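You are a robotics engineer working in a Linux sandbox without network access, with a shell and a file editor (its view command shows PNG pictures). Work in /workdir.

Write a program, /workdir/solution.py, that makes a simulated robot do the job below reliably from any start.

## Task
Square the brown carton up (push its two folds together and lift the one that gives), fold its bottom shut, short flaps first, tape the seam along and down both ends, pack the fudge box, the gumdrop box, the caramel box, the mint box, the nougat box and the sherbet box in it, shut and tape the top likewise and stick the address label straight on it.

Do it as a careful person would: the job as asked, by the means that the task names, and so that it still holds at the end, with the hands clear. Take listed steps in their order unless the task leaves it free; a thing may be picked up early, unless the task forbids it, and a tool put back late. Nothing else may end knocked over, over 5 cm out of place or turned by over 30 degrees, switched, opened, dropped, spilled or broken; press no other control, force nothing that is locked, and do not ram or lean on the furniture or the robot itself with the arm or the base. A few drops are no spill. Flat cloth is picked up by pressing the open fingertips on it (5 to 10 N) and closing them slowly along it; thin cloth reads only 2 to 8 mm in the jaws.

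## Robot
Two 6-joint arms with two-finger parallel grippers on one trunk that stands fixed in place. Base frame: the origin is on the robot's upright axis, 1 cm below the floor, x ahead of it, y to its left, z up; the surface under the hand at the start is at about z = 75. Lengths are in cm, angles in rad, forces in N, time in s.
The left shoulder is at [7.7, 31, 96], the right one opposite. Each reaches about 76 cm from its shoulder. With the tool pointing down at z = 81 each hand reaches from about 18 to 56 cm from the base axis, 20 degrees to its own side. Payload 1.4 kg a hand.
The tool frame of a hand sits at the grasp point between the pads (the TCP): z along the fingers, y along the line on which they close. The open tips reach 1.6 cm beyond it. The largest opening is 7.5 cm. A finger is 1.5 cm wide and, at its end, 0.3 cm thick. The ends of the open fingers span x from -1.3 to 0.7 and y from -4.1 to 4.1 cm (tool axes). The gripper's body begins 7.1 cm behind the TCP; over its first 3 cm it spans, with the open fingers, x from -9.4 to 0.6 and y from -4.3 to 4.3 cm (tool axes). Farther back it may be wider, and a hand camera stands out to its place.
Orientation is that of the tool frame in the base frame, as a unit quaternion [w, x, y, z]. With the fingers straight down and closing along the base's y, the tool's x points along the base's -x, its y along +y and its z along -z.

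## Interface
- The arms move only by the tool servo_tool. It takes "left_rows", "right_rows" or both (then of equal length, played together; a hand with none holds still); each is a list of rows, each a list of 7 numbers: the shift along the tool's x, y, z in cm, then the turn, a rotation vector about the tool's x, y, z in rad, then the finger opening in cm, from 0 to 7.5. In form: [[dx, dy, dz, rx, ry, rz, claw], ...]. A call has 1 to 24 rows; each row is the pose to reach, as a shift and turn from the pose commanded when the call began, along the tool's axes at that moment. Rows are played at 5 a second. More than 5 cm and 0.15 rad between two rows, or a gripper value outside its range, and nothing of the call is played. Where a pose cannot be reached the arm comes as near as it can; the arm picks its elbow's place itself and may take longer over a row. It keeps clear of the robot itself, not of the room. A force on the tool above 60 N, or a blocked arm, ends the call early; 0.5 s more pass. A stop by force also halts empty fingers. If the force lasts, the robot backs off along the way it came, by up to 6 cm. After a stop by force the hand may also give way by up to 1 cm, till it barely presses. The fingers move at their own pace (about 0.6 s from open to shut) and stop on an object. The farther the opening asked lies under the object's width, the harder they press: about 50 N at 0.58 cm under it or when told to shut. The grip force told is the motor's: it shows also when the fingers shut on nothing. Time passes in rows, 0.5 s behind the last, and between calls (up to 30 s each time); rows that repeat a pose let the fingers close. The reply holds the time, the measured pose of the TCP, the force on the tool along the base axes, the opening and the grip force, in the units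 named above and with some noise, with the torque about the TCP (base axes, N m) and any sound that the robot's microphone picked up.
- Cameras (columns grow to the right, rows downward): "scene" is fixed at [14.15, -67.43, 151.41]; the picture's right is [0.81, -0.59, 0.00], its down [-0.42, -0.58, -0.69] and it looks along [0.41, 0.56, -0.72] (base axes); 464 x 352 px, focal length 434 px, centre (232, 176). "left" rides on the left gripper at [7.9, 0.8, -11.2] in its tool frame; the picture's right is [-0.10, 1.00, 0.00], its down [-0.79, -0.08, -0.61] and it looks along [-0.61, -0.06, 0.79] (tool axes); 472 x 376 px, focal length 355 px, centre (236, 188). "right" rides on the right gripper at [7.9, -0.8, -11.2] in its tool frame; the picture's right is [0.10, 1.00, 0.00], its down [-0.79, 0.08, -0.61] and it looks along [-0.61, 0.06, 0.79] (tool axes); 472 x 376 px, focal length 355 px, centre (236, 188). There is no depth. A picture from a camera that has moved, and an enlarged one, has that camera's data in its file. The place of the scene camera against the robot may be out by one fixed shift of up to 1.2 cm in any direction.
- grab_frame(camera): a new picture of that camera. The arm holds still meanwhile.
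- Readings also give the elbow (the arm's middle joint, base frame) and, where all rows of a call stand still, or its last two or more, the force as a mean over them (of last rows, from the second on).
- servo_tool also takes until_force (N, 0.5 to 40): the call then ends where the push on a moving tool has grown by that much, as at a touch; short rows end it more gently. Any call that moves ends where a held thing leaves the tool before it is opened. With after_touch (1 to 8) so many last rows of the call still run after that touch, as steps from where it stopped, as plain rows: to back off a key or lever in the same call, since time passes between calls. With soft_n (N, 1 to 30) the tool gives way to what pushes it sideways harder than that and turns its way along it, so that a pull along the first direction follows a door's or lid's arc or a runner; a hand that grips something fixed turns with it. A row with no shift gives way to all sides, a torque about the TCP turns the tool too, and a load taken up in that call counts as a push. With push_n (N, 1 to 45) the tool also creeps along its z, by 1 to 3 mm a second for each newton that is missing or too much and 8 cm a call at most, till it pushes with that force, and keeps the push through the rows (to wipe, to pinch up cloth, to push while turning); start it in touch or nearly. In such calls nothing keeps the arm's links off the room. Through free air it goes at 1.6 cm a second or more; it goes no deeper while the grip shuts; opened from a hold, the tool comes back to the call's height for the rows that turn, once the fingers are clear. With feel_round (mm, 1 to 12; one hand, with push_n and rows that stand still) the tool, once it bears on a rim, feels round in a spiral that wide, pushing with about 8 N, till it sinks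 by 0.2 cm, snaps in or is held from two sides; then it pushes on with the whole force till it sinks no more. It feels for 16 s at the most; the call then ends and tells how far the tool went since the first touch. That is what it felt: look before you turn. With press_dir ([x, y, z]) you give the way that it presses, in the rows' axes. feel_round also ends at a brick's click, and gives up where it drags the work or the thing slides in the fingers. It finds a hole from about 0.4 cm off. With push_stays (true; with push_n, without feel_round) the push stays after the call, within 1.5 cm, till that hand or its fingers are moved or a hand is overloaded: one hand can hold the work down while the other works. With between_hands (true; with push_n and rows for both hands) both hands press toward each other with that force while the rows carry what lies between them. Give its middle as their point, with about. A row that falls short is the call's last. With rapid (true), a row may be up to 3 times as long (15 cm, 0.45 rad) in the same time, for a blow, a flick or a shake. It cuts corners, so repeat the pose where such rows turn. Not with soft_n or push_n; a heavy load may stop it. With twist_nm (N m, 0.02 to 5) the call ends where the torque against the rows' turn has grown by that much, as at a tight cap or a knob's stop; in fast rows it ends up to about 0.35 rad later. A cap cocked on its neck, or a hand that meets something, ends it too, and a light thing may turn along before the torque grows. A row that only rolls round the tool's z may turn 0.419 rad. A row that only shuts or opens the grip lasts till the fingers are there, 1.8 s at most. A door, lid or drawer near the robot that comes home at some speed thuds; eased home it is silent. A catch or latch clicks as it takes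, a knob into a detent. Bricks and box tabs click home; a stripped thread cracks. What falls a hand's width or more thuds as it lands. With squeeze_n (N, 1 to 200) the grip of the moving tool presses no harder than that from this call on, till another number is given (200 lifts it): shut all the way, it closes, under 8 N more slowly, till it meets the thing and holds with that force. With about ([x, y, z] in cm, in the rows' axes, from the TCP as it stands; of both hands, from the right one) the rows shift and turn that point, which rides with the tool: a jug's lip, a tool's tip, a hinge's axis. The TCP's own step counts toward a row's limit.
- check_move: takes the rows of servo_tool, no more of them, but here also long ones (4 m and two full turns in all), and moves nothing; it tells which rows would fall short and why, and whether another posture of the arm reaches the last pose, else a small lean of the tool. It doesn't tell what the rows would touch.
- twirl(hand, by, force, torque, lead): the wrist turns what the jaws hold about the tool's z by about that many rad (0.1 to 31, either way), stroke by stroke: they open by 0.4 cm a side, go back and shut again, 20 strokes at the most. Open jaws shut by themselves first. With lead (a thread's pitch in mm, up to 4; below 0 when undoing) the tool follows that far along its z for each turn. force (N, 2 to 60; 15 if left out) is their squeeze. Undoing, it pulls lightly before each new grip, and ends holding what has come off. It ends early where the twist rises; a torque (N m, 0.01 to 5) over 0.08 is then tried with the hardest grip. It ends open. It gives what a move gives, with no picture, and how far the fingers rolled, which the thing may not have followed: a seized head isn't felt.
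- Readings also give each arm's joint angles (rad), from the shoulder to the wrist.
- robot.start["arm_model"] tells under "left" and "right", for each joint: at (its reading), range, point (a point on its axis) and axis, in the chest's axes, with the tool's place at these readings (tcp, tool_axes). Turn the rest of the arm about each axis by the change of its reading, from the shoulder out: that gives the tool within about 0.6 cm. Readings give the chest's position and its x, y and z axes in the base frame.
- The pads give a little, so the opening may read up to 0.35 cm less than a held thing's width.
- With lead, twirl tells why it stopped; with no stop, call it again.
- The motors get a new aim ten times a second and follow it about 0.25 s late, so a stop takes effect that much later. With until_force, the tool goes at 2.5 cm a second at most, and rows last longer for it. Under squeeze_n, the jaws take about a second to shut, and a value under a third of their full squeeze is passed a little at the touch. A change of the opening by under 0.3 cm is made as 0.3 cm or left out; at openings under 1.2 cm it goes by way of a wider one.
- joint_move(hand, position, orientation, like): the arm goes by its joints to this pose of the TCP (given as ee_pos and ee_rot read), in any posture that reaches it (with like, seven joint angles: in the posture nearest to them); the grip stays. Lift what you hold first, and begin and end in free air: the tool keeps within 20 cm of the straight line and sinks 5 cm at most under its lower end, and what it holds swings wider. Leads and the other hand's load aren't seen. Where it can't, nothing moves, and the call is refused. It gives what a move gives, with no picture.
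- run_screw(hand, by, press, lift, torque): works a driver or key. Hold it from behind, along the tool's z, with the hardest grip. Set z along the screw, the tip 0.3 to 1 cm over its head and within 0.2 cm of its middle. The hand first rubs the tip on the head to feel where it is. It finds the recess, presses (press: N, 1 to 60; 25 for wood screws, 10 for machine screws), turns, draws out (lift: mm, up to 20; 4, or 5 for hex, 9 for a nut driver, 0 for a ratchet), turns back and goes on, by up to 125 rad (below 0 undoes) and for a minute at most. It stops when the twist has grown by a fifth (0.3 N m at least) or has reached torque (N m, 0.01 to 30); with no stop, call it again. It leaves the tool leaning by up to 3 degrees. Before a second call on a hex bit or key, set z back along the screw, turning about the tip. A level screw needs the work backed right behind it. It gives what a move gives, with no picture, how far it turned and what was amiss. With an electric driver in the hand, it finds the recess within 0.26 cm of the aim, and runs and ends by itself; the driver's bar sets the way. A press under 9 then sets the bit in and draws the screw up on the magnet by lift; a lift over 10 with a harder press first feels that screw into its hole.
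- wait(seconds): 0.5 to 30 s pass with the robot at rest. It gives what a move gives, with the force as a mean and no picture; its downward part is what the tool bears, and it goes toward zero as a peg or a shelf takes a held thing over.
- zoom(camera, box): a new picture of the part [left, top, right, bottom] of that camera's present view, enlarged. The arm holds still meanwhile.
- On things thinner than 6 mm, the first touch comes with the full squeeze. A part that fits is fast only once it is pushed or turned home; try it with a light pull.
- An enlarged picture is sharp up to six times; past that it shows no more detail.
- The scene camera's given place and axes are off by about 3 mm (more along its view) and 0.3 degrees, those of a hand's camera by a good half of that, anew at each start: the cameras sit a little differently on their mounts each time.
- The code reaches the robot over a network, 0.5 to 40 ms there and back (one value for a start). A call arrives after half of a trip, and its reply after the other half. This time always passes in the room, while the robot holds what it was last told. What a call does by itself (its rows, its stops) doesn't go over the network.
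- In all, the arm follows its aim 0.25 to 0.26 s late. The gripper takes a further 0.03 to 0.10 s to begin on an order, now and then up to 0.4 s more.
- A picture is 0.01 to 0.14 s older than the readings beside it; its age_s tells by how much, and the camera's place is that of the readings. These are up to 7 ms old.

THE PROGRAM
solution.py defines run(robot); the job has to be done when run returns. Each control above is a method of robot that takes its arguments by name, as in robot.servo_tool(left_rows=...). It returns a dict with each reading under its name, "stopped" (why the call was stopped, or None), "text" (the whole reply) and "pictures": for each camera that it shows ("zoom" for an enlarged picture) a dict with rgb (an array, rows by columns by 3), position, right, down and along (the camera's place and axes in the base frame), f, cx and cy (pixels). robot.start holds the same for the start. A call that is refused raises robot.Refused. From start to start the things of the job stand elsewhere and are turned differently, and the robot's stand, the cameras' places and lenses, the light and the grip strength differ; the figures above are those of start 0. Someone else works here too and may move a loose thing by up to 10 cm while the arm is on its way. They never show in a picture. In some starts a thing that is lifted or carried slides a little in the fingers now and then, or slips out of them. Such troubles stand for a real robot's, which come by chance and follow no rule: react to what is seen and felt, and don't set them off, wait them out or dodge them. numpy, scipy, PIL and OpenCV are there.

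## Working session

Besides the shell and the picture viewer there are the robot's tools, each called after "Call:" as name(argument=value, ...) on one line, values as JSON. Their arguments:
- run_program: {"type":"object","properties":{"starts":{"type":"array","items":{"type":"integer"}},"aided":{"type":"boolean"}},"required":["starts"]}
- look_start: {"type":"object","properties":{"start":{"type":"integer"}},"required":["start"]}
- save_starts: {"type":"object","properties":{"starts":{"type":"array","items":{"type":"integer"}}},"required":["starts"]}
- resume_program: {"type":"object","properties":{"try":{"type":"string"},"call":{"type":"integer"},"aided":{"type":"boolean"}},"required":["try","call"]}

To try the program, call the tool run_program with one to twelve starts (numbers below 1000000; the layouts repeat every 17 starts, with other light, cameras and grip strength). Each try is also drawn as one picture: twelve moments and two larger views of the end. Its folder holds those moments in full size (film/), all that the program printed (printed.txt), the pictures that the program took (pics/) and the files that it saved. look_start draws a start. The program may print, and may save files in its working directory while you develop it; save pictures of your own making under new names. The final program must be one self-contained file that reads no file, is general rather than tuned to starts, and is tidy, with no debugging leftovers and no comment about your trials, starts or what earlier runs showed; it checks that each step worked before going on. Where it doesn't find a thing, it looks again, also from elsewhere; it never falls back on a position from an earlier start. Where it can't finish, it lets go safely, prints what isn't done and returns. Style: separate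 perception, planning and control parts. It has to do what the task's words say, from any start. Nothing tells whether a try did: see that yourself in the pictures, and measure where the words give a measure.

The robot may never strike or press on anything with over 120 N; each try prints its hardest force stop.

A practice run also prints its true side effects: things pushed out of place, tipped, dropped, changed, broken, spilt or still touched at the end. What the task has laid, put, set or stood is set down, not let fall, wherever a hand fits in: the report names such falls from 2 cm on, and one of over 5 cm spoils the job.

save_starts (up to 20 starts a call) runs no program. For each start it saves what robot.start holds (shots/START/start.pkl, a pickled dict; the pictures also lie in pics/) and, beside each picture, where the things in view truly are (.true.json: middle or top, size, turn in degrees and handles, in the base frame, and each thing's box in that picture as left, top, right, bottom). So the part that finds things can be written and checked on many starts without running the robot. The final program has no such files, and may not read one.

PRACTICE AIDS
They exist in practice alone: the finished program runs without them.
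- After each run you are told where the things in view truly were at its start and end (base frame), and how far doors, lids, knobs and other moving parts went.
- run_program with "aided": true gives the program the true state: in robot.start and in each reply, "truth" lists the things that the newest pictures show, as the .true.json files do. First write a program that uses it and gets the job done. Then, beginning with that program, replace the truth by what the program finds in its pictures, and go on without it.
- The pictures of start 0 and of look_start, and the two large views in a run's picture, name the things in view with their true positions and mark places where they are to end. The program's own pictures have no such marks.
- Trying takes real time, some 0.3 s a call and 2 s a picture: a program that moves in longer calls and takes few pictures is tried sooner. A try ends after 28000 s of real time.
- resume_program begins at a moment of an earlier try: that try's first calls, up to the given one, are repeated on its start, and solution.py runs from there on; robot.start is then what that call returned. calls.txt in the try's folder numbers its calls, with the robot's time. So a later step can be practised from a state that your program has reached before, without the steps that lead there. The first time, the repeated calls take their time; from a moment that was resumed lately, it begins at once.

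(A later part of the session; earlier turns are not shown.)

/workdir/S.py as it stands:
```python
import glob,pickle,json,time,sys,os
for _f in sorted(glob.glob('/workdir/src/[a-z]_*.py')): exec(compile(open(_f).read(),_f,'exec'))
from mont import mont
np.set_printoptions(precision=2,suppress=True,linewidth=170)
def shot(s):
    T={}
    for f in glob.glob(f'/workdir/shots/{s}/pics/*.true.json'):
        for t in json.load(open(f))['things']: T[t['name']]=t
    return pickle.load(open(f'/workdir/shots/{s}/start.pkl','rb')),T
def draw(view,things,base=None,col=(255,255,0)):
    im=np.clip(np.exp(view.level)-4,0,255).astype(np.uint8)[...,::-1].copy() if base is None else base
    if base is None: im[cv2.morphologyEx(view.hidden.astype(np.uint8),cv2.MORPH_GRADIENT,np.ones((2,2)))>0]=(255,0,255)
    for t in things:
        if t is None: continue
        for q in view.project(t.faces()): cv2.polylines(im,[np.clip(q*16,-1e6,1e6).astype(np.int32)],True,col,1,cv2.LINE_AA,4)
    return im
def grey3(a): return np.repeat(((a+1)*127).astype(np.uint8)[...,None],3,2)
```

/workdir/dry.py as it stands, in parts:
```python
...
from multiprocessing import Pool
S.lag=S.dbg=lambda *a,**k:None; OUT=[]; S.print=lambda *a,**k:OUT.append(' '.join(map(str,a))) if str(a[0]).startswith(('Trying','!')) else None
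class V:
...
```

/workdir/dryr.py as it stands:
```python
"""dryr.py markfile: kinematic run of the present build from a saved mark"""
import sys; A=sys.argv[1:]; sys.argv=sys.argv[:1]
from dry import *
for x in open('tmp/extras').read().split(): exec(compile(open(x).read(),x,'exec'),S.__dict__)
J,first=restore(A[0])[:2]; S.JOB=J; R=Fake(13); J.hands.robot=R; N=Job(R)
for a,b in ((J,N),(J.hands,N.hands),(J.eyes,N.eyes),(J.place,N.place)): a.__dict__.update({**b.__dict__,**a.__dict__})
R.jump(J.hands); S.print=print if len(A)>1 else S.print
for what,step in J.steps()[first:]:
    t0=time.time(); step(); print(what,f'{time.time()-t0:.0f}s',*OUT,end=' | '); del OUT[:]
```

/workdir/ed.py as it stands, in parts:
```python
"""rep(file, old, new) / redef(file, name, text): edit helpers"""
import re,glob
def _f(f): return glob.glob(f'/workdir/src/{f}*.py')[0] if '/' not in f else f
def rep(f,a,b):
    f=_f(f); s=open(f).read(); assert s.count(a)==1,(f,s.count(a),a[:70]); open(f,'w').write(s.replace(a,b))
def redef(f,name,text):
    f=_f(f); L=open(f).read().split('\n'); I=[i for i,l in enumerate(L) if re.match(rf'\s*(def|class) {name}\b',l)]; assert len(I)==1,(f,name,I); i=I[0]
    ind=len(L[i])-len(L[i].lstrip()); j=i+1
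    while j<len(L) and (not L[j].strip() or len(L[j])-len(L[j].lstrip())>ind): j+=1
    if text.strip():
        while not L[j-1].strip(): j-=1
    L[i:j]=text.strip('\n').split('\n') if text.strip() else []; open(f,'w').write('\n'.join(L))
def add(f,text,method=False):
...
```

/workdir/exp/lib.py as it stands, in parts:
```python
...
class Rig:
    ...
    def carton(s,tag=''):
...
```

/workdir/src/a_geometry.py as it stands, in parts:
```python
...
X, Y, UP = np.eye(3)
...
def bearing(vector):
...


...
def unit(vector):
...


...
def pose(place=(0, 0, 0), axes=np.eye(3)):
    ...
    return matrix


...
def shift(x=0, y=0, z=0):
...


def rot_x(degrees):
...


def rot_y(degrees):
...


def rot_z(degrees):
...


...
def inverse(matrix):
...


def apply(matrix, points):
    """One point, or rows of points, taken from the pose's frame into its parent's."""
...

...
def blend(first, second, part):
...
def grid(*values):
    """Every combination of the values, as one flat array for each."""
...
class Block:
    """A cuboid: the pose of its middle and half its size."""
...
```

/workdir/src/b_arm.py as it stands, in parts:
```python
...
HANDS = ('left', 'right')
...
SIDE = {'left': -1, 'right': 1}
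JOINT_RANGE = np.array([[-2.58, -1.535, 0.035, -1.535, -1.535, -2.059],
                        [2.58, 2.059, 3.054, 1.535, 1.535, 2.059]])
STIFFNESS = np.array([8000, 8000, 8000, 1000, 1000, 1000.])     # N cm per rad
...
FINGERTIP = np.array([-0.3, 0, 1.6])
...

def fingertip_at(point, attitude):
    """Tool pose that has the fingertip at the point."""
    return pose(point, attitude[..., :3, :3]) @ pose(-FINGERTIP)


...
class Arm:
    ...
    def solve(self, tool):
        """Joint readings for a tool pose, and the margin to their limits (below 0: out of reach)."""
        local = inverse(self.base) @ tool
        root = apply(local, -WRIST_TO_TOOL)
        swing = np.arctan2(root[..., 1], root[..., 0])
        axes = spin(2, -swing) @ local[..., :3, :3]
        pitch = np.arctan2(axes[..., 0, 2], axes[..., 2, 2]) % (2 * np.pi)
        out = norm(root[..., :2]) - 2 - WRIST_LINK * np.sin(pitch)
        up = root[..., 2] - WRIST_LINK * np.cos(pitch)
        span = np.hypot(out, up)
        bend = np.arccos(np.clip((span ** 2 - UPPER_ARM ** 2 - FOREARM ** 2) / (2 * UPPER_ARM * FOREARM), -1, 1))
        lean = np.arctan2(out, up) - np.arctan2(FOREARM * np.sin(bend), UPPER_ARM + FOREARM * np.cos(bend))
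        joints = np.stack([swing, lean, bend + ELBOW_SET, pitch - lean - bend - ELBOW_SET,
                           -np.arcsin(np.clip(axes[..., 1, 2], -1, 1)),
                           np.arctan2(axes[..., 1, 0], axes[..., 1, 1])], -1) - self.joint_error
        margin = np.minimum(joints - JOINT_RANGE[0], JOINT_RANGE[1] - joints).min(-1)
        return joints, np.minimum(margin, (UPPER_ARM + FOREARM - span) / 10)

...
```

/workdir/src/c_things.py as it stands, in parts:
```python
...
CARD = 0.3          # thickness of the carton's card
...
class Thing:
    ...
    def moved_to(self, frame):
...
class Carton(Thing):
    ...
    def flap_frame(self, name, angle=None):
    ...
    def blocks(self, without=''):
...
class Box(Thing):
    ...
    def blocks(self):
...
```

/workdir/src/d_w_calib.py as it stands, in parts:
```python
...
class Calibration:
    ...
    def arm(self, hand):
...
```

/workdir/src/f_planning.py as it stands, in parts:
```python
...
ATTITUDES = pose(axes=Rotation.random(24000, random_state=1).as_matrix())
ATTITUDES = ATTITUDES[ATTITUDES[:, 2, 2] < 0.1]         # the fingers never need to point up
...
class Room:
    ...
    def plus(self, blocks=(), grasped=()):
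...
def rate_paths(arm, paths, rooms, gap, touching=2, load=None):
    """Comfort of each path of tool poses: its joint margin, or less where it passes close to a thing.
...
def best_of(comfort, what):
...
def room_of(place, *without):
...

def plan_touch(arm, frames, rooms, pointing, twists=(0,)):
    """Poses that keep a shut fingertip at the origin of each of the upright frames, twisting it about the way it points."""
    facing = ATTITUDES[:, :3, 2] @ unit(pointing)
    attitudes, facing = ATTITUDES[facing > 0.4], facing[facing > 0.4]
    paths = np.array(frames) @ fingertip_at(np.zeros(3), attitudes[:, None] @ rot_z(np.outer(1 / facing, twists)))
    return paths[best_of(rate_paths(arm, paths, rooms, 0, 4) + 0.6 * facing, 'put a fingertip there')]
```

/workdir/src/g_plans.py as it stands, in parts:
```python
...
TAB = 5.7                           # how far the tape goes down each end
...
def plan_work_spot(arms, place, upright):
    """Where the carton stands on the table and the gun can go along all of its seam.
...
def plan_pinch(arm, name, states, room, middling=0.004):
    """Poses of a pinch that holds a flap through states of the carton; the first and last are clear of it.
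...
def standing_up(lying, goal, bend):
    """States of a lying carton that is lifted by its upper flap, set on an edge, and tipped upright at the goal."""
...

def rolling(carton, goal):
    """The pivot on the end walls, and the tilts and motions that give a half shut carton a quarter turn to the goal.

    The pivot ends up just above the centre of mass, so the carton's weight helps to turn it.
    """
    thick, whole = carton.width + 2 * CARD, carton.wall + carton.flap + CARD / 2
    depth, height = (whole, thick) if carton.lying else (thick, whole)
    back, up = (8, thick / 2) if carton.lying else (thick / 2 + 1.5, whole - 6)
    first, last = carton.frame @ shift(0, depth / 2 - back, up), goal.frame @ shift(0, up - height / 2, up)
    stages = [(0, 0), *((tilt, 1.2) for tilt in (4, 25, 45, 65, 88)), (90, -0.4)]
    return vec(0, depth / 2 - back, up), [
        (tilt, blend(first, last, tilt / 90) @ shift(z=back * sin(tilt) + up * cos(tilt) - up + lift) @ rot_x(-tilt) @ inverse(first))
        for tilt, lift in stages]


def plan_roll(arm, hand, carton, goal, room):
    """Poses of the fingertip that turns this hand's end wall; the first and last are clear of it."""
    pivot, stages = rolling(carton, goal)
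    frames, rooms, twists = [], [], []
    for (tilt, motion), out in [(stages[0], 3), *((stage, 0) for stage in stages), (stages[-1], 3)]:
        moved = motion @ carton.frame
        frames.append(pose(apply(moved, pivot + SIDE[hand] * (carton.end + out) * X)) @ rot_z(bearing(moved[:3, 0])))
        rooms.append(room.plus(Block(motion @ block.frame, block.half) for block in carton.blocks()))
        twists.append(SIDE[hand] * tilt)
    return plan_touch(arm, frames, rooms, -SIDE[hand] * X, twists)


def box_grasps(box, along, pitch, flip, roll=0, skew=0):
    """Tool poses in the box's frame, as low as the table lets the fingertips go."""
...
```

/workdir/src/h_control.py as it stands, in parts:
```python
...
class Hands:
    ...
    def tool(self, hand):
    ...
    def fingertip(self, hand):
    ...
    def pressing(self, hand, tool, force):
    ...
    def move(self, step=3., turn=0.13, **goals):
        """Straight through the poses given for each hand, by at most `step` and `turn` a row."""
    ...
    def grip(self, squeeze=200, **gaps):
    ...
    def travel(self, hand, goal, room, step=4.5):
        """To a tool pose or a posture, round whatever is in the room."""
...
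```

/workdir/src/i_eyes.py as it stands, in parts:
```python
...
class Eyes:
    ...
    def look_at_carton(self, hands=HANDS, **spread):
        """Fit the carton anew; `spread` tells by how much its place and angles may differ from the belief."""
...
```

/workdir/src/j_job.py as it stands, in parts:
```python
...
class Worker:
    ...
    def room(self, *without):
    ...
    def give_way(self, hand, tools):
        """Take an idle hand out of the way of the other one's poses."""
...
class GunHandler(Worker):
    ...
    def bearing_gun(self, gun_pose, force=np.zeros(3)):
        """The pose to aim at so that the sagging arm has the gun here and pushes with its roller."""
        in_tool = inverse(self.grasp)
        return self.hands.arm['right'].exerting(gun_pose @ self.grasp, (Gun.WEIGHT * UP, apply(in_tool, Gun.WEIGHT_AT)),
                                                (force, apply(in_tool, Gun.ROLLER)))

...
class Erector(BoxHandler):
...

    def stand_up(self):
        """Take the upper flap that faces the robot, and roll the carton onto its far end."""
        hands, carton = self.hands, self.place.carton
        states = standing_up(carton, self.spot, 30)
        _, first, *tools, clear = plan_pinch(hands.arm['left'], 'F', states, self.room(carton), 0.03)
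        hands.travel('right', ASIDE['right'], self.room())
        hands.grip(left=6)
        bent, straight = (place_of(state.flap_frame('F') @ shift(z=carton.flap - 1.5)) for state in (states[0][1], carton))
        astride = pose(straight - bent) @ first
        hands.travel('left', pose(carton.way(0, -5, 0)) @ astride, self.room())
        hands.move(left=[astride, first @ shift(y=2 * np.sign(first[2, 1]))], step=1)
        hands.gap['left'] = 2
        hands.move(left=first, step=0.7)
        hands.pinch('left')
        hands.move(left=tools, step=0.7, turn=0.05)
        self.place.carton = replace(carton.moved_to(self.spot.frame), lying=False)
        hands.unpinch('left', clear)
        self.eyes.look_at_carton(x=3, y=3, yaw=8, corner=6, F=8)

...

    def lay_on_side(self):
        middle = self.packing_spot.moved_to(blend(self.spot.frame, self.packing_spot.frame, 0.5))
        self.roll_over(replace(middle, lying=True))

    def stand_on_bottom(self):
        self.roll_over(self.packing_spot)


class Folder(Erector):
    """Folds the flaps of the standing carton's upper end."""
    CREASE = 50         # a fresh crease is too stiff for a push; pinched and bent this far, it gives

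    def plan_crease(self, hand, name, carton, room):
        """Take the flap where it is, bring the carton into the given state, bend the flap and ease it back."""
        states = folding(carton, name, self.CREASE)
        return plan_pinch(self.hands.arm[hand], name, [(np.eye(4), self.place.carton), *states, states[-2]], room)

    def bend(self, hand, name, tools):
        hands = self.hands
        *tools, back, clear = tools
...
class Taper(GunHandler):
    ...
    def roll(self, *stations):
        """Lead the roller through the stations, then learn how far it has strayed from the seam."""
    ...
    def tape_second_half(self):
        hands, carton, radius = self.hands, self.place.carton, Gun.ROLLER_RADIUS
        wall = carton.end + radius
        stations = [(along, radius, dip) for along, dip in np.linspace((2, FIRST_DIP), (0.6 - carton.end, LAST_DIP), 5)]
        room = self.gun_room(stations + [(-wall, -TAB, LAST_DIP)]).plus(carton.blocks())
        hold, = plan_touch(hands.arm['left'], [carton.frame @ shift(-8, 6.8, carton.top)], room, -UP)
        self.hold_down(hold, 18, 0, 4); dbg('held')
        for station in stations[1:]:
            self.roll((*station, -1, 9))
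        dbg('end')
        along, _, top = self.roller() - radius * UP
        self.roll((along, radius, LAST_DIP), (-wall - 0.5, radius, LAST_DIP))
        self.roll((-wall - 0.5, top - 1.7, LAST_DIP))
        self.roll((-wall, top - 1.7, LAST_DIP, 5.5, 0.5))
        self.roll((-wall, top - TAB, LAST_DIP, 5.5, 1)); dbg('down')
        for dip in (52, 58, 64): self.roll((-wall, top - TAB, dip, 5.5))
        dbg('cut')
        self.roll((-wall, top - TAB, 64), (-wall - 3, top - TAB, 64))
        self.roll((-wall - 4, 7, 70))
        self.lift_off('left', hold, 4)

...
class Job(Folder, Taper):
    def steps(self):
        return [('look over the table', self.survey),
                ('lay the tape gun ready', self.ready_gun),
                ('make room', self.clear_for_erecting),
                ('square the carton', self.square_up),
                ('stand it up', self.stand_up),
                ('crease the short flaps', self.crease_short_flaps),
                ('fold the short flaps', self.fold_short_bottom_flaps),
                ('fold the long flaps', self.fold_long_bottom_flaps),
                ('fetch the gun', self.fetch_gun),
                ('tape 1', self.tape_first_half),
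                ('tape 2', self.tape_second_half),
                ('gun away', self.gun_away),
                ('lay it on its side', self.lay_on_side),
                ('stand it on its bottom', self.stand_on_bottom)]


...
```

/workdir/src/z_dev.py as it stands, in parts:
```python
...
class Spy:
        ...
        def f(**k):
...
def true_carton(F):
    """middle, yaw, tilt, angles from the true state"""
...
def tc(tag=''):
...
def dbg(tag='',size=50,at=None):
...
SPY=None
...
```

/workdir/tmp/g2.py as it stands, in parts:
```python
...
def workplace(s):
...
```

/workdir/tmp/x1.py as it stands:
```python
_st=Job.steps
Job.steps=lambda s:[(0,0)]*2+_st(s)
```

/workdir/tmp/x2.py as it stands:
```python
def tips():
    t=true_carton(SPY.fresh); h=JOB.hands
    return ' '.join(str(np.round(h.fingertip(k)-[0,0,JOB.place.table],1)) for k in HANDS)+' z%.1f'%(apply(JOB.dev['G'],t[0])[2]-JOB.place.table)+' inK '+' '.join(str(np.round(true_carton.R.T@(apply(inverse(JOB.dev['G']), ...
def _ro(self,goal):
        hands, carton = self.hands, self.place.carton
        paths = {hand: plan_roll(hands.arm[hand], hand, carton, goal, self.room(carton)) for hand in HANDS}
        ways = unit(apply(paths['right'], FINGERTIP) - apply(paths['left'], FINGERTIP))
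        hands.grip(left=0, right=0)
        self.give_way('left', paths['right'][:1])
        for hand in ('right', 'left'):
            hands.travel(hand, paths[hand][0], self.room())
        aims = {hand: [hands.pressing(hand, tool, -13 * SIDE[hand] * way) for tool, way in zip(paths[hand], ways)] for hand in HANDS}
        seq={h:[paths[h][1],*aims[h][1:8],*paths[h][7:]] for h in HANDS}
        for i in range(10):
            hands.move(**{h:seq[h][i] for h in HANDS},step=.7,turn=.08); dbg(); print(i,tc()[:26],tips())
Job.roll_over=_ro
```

Call:
resume_program(try="063_start13", call=375, aided=true)

```text
start 13: the program ran to its end; ended at 735 s after 24 calls; force stops 0; side effects: parcel is still touched; picture: runs/064_start13/film.png
truly, at the start (base frame, cm): brown carton middle [40.6, -4.5, 73.3], turned -95.0 degrees; fudge box middle [58.2, 24.9, 74.7], turned 73.0 degrees; brown carton inside top [36.2, -4.1, 81.9], turned -95.0 degrees; gumdrop box middle [30.4, 27.7, 74.4], turned 48.0 degrees; caramel box middle [35.7, 16.3, 74.6], turned -63.0 degrees; mint box middle [46.1, 28.1, 74.2], turned 93.0 degrees; nougat box middle [65.1, 12.2, 74.4], turned 136.0 degrees; sherbet box middle [58.8, -7.6, 74.5], turned -169.0 degrees; address label middle [55.5, -41.4, 80.6], turned -95.0 degrees; brown carton left bottom flap middle [32.0, -0.2, 74.0], turned to 0.0 degrees (shut 90.0, open 0.0); brown carton left wall middle [40.9, -1.0, 74.0], turned to 2.0 degrees (shut 90.0, open 0.0); brown carton front bottom flap middle [31.3, -3.7, 73.3], turned to 0.0 degrees (shut 90.0, open 0.0); brown carton back bottom flap middle [29.8, -20.6, 74.2], turned to 0.0 degrees (shut 90.0, open 0.0); brown carton left top flap middle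 [49.9, -1.7, 74.0], turned to 0.0 degrees (shut 90.0, open 0.0); brown carton right bottom flap middle [29.9, -24.1, 73.6], turned to -0.0 degrees (shut 90.0, open 0.0); brown carton back wall middle [39.2, -21.4, 74.2], turned to 178.0 degrees (shut 90.0, open 0.0)
truly, at the end (base frame, cm): brown carton middle [39.3, 3.9, 92.1], turned -40.0 degrees; fudge box middle [58.2, 24.9, 74.7], turned 73.0 degrees; gumdrop box middle [30.4, 27.7, 74.4], turned 48.0 degrees; caramel box middle [39.7, 41.6, 74.6], turned -45.0 degrees; mint box middle [46.1, 28.1, 74.2], turned 93.0 degrees; nougat box middle [65.1, 12.2, 74.4], turned 136.0 degrees; address label middle [55.5, -41.4, 80.6], turned -95.0 degrees; brown carton right wall middle [49.5, -4.8, 85.3], turned to 89.1 degrees (shut 90.0, open 0.0); brown carton left bottom flap middle [37.4, 11.6, 82.5], turned to 89.9 degrees (shut 90.0, open 0.0); brown carton front bottom flap middle [43.1, 7.3, 87.8], turned to 90.0 degrees (shut 90.0, open 0.0); brown carton left wall middle [31.2, 10.8, 81.8], turned to 89.1 degrees (shut 90.0, open 0.0); brown carton right bottom flap middle [49.3, 1.5, 84.6], turned to 89.9 degrees (shut 90.0, open 0.0); brown carton right top flap middle [43.7, -11.7, 85.3], turned to -0.0 degrees (shut 90.0, open 0.0); brown carton front top flap middle [33.2, -3.3, 92.0], turned to 1.0 degrees (shut 90.0, open 0.0); brown carton left top flap middle [25.3, 3.9, 81.8], turned to 0.1 degrees (shut 90.0, open 0.0); brown carton back bottom flap middle [44.2, 6.3, 79.2], turned to 90.2 degrees (shut 90.0, open 0.0)
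truly, parts that move: brown carton left bottom flap turns from 90 (shut) to 0 (open) degrees: 0 at the start, 0 to 90.5 on the way, 89.9 at the end; brown carton left wall turns from 90 (shut) to 0 (open) degrees: 2 at the start, 2 to 89.2 on the way, 89.1 at the end; brown carton front bottom flap turns from 90 (shut) to 0 (open) degrees: 0 at the start, 0 to 90.1 on the way, 90 at the end; brown carton back bottom flap turns from 90 (shut) to 0 (open) degrees: 0 at the start, 0 to 90.3 on the way, 90.2 at the end; brown carton left top flap turns from 90 (shut) to 0 (open) degrees: 0 at the start, 0 to 0.1 on the way, 0.1 at the end; brown carton right bottom flap turns from 90 (shut) to 0 (open) degrees: -0 at the start, -0 to 91.1 on the way, 89.9 at the end; brown carton back wall turns from 90 (shut) to 0 (open) degrees: 178 at the start, 90.8 to 178 on the way, 90.9 at the end; brown carton right wall turns from 90 (shut) to 0 (open) degrees: 88.9 at the start, 88.9 to 89.2 on the way, 89.1 at the end
0  T(41.9,-6.2,-44) t0 c89 b [32.   1.5 12.7] [ 49.9 -16.1  11.7] z13.6 inK [-12.5   1.4   0.9] [12.7  1.6  2. ]
1  T(42.0,-6.2,-44) t0 c89 b [32.5  1.6 12.9] [ 49.6 -15.8  11.7] z13.7 inK [-12.2   1.1   0.7] [12.2  1.6  1.9]
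2  T(42.1,-6.0,-43) t7 c89 b [32.5  1.5 14.7] [ 49.8 -15.7  12.8] z14.9 inK [-12.2   1.    0.7] [12.2  1.7  1.9]
3  T(42.1,-3.8,-41) t72 c89  [32.5  3.8 16.3] [ 50.8 -13.   16.2] z14.0 inK [-12.3   1.5   1. ] [12.5  2.4  2. ]
4  T(41.3,-0.1,-42) t90 c89  [37.1  4.5 21.1] [48.3 -6.8 18.3] z8.8 inK [-6.2 12.3 -0.6] [9.7 9.4 0.4]
5  T(41.6,0.4,-42) t86 c89 b [38.1  6.7 19.9] [49.9 -5.3 19. ] z9.2 inK [-6.8 10.9 -1.6] [ 9.9  9.9 -0.6]
6  T(41.8,2.3,-40) t88 c89 b [38.7  8.5 17.5] [51.1 -3.2 18.7] z9.0 inK [-6.4  8.6 -2.4] [10.6  9.8 -1.4]
7  T(41.8,2.3,-40) t88 c89 b [38.8  8.5 17.4] [51.5 -3.2 18.3] z9.0 inK [-6.3  8.5 -2.4] [10.9  9.4 -1.6]
8  T(41.8,2.3,-40) t88 c89 b [38.2  8.3 17.2] [52.4 -3.9 17.7] z9.0 inK [-6.7  8.3 -2. ] [12.1  8.7 -1.9]
9  T(40.5,3.0,-40) t90 c89 b [35.6  9.8 17.6] [55.4 -6.1 10.4] z10.5 inK [-7.   8.2 -2. ] [17.1 -2.5 -2.6]
#14 lay it on its  @399 1s
```

```bash
cd /workdir && export PYTHONPATH=$PYTHONPATH:. OMP_NUM_THREADS=1 OPENBLAS_NUM_THREADS=1
./build; cat > tmp/k1.py <<'EOF'
from tmp.g2 import *
def pr(arm,hand,carton,goal,room,share):
    pivot,stages=rolling(carton,goal)
    slant,around=grid(np.arange(15,61,5),np.arange(-180,180,8))
    att=rot_x(around)@rot_y(-90*SIDE[hand])@rot_y(-slant)
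    P,rooms=[],[]
    for (tilt,motion),out in [(stages[0],3),*((s,0) for s in stages),(stages[-1],3)]:
        moved=motion@carton.frame
        P.append(fingertip_at(apply(moved,pivot+SIDE[hand]*(carton.end+out)*X),rot_z(bearing(moved[:3,0]))@rot_x(-min(tilt,share))@att))
        rooms.append(room.plus(Block(motion@b.frame,b.half) for b in carton.blocks()))
    c=rate_paths(arm,np.stack(P,1),rooms,0,6); k=c.argmax()
    return c[k],slant[k],around[k]
for s in (13,0,2,11,14):
    P=workplace(s); sp,ps=(plan_work_spot(ARMS,P,u) for u in (False,True)); room=room_of(P,P.carton,P.gun,*P.boxes.values()); o=[]
    mid=replace(ps.moved_to(blend(sp.frame,ps.frame,.5)),lying=True)
    for a,b in ((replace(sp,N=90,F=90,L=90,R=90),mid),(mid,ps)):
        for h in HANDS:
            for share in (90,75,60,45,30,0):
                c,sl,ar=pr(ARMS[h],h,a,b,room,share)
                if c>0.03: o.append(f'{h[0]}{share}({c:.2f},{sl},{ar})'); break
            else: o.append('none')
    for h in HANDS:
      for bend in (30,45):
        try: T=plan_pinch(ARMS[h],'F',standing_up(mid,ps,bend),room,.03); L=inverse(mid.flap_frame('F',-bend))@T[1]; o.append(f'pinch {h[0]} b{bend} s{L[0,3]:.0f} m{ARMS[h].solve(T)[1].min():.2f}'); break
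        except Trouble: pass
    print(s,f(sp),f(ps),*o)
EOF
python3 tmp/k1.py
```

```text
13 (42,-6,-40) (45,4,-29) none r0(0.18,60,76) none r0(0.11,60,84) pinch l b30 s0 m0.39
0 (45,-12,-46) (44,2,-31) none r0(0.18,60,76) none r0(0.16,60,76) pinch l b30 s2 m0.37
2 (40,-5,-41) (40,2,-34) none r30(0.16,60,76) none r30(0.19,60,76) pinch l b30 s0 m0.38
11 (41,-6,-41) (40,6,-31) none r30(0.07,60,84) none r30(0.15,60,84) pinch l b30 s0 m0.38
14 (45,-10,-44) (45,1,-32) none r0(0.18,60,76) none r0(0.11,60,84) pinch l b30 s2 m0.40
```

```bash
cd /workdir && export PYTHONPATH=$PYTHONPATH:. OMP_NUM_THREADS=1 OPENBLAS_NUM_THREADS=1 && cat > tmp/e1.py <<'EOF'
from ed import *
redef('g_','rolling','''def rolling(carton, goal):
    """Motions that tilt a standing carton onto its far edge, draw it back, and lay it over that edge at the goal."""
    first, last = carton.frame @ shift(y=carton.width / 2 + CARD), goal.frame @ shift(y=-carton.top / 2)
    stages = [(0, 0, 0), (10, 0, 0), (10, 1, 0), *((tilt, 1, -0.9) for tilt in (28, 44, 60, 75, 90))]
    return [blend(first, last, part) @ shift(z=lift) @ rot_x(-tilt) @ inverse(first) for tilt, part, lift in stages]
''')
redef('g_','plan_roll','''def plan_roll(arm, hand, carton, goal, room):
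    """Poses of the fingertip on this hand's end wall; the first and last are clear of it.

    It is so far to the near side that the carton's own weight turns it about the two fingertips.
    """
    motions = rolling(carton, goal)
    frames, rooms = [], []
    for motion, out in [(motions[0], 3), *((motion, 0) for motion in motions), (motions[-1], 3)]:
        moved = motion @ carton.frame
        frames.append(pose(apply(moved, [SIDE[hand] * (carton.end + out), -5, 14])) @ rot_z(bearing(moved[:3, 0])))
        rooms.append(room.plus(Block(motion @ block.frame, block.half) for block in carton.blocks()))
    return plan_touch(arm, frames, rooms, -SIDE[hand] * X, slippery=True)
''')
redef('f_','plan_touch','''def plan_touch(arm, frames, rooms, pointing, slippery=False):
    """Poses that keep a shut fingertip, unturned, at the origin of each of the upright frames.

    A slippery touch avoids the tip's edge on the camera's side, where the pads lie bare.
    """
    sides, _, facing = (unit(pointing) @ ATTITUDES[:, :3, :3]).T
    usable = (facing > 0.4) & (sides < (0.05 if slippery else 1))
    paths = np.array(frames) @ fingertip_at(np.zeros(3), ATTITUDES[usable])[:, None]
    return paths[best_of(rate_paths(arm, paths, rooms, 0, 4) + 0.4 * facing[usable], 'put a fingertip there')]
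''')
redef('j_','roll_over','')
redef('j_','lay_on_side','''    def lay_on_side(self):
        """A quarter turn between two fingertips."""
        hands, carton = self.hands, self.place.carton
        goal = replace(self.packing_spot.moved_to(blend(self.spot.frame, self.packing_spot.frame, 0.5)), lying=True)
        paths = {hand: plan_roll(hands.arm[hand], hand, carton, goal, self.room(carton)) for hand in HANDS}
        ways = unit(apply(paths['right'], FINGERTIP) - apply(paths['left'], FINGERTIP))
        hands.grip(left=0, right=0)
        self.give_way('left', paths['right'][:1])
        for hand in ('right', 'left'):
            hands.travel(hand, paths[hand][0], self.room())
        aims = {hand: [hands.pressing(hand, tool, -15 * SIDE[hand] * way) for tool, way in zip(paths[hand], ways)]
                for hand in HANDS}
        print('  ', [(-SIDE[hand] * ways[0] @ paths[hand][0][:3, :3]).round(2) for hand in HANDS])
        seq = {hand: [paths[hand][1], *aims[hand][1:-1], *paths[hand][-2:]] for hand in HANDS}
        for i in range(11):
            hands.move(**{hand: seq[hand][i] for hand in HANDS}, step=0.7); dbg(); print(i,tc()[:26],tips())
        self.place.carton = goal
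        self.eyes.look_at_carton(x=3, y=3, yaw=6)
''')
redef('j_','stand_on_bottom','''    def stand_on_bottom(self):
        self.stand_up(self.packing_spot)
''')
rep('j_','def stand_up(self):','def stand_up(self, goal):'); rep('j_','standing_up(carton, self.spot, 30)','standing_up(carton, goal, 30)'); rep('j_','replace(carton.moved_to(self.spot.frame), lying=False)','replace(carton.moved_to(goal.frame), lying=False)')
rep('j_',"('stand it up', self.stand_up)","('stand it up', lambda: self.stand_up(self.spot))")
rep('j_','''        for dip in (52, 58, 64): self.roll((-wall, top - TAB, dip, 5.5))
        dbg('cut')
        self.roll((-wall, top - TAB, 64), (-wall - 3, top - TAB, 64))
''','''        self.roll((-wall, top - TAB, 55, 5.5))
        self.roll((-wall, top - TAB, 55), (-wall - 3, top - TAB, 55))
''')
add('z_','''def tips():
    t=true_carton(SPY.fresh); h=JOB.hands
    return ' '.join(str(np.round(h.fingertip(k)[2]-JOB.place.table,1)) for k in HANDS)+' z%.1f'%(apply(JOB.dev['G'],t[0])[2]-JOB.place.table)+' inK '+' '.join(str(np.round(true_carton.R.T@(apply(inverse(JOB.dev['G']),h.fingertip(k))-t[0]),1)) for k in HANDS)
''')
EOF
python3 tmp/e1.py; sed -i 's/^S.lag=S.dbg=lambda \*a,\*\*k:None/S.lag=S.dbg=S.tc=S.tips=lambda *a,**k:""/' dry.py; ./build tmp/x1.py; echo '{}' > dev.json; python3 dryr.py runs/063_start13/mark13.pkl v | grep -v '^[0-9]'
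```

```text
   [array([-0.41, -0.47,  0.79]), array([-0.11,  0.83,  0.54])]Traceback (most recent call last):
  File "/workdir/dryr.py", line 9, in <module>
    t0=time.time(); step(); print(what,f'{time.time()-t0:.0f}s',*OUT,end=' | '); del OUT[:]
                    ~~~~^^
  File "/workdir/src/j_job.py", line 310, in lay_on_side
    hands.move(**{hand: seq[hand][i] for hand in HANDS}, step=0.7); dbg(); print(i,tc()[:26],tips())
    ~~~~~~~~~~^^^^^^^^^^^^^^^^^^^^^^^^^^^^^^^^^^^^^^^^^^^^^^^^^^^^
  File "/workdir/src/h_control.py", line 64, in move
    raise Trouble(f'a pose is out of the {hand} arm\'s reach')
S.Trouble: a pose is out of the right arm's reach
```

```bash
cd /workdir && export PYTHONPATH=$PYTHONPATH:. OMP_NUM_THREADS=1 OPENBLAS_NUM_THREADS=1 && cat > tmp/e1.py <<'EOF'
from ed import *
redef('b_','exerting','''    def straining(self, tool, *forces):
        """The joint angles to aim at so that the soft arm, stopped at `tool`, exerts each (force, tool point)."""
        joints = self.solve(tool)[0]
        changes = (self.tool(joints[..., None, :] + 1e-5 * np.eye(6)) - self.tool(joints)[..., None, :, :]) / 1e-5
        return joints + sum(apply(changes, point) @ force for force, point in forces) / STIFFNESS

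    def exerting(self, tool, *forces):
        return self.tool(self.straining(tool, *forces))
''')
rep('b_','''        margin = np.minimum(joints - JOINT_RANGE[0], JOINT_RANGE[1] - joints).min(-1)
        return joints, np.minimum(margin, (''','''        return joints, np.minimum(joint_margin(joints), (''')
rep('b_','''def fingertip_at(''','''def joint_margin(joints):
    return np.minimum(joints - JOINT_RANGE[0], JOINT_RANGE[1] - joints).min(-1)


def fingertip_at(''')
redef('f_','plan_touch','''def plan_touch(arm, frames, rooms, force, slippery=False):
    """Poses in which a shut fingertip, unturned, can exert the force at the origin of each of the upright frames.

    A slippery touch avoids the tip's edge on the camera's side, where the pads lie bare.
    """
    sides, _, facing = (unit(force) @ ATTITUDES[:, :3, :3]).T
    usable = (facing > 0.4) & (sides < (0.05 if slippery else 1))
    paths = np.array(frames) @ fingertip_at(np.zeros(3), ATTITUDES[usable])[:, None]
    comfort = rate_paths(arm, paths, rooms, 0, 4)
    alive = np.isfinite(comfort)
    strain = joint_margin(arm.straining(paths[alive], (frames[0][:3, :3] @ force, FINGERTIP))).min(1) + 0.05
    comfort[alive] = np.where(strain > 0, np.minimum(comfort[alive], strain), -np.inf)
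    return paths[best_of(comfort + 0.4 * facing[usable], 'put a fingertip there')]
''')
rep('g_','-SIDE[hand] * X, slippery','-SIDE[hand] * ROLLING_SQUEEZE * X, slippery'); rep('g_','def plan_roll(','ROLLING_SQUEEZE = 14\n\n\ndef plan_roll(')
rep('j_','-15 * SIDE[hand] * way','-ROLLING_SQUEEZE * SIDE[hand] * way'); rep('j_','carton.top)], room, -UP)','carton.top)], room, -18 * UP)')
EOF
python3 tmp/e1.py; ./show apply; ./build tmp/x1.py; python3 dryr.py runs/063_start13/mark13.pkl v 2>&1| grep -v '^[0-9]' | tail -4
```

```text
# a_geometry.py
def apply(matrix, points):
    """One point, or rows of points, taken from the pose's frame into its parent's."""
    points = np.asarray(points, float)
    if points.ndim == 1:
        return matrix[..., :3, :3] @ points + place_of(matrix)
    return points @ np.swapaxes(matrix[..., :3, :3], -1, -2) + matrix[..., None, :3, 3]
   [array([-0.41, -0.47,  0.79]), array([-0.17,  0.86,  0.48])]
lay it on its side 0s | stand it on its bottom 0s | 
```

```bash
cd /workdir; ls; wc -l src/*; cat dev.json; cat tmp/x1.py; cat build
```

```text
S.py
__pycache__
build
dev.json
dm
dry.py
dry2.py
dryr.py
dv.py
ed.py
exp
fake.py
lk.py
mk
mont.py
pics
runs
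shots
show
solution.py
src
start0
tmp
   147 src/a_geometry.py
   110 src/b_arm.py
   206 src/c_things.py
   210 src/d_vision.py
   100 src/d_w_calib.py
   179 src/e_find.py
   166 src/f_planning.py
   263 src/g_plans.py
   127 src/h_control.py
   172 src/i_eyes.py
   513 src/j_job.py
   109 src/z_dev.py
  2302 total
{}
_st=Job.steps
Job.steps=lambda s:[(0,0)]*2+_st(s)
#!/bin/bash
# ./build [final | extra files]
cd /workdir
if [ "$1" = final ]; then cat src/[a-y]_*.py > solution.py; else cat src/[a-z]_*.py "$@" > solution.py; fi
echo "$@" > tmp/extras; python3 -m py_compile solution.py
```

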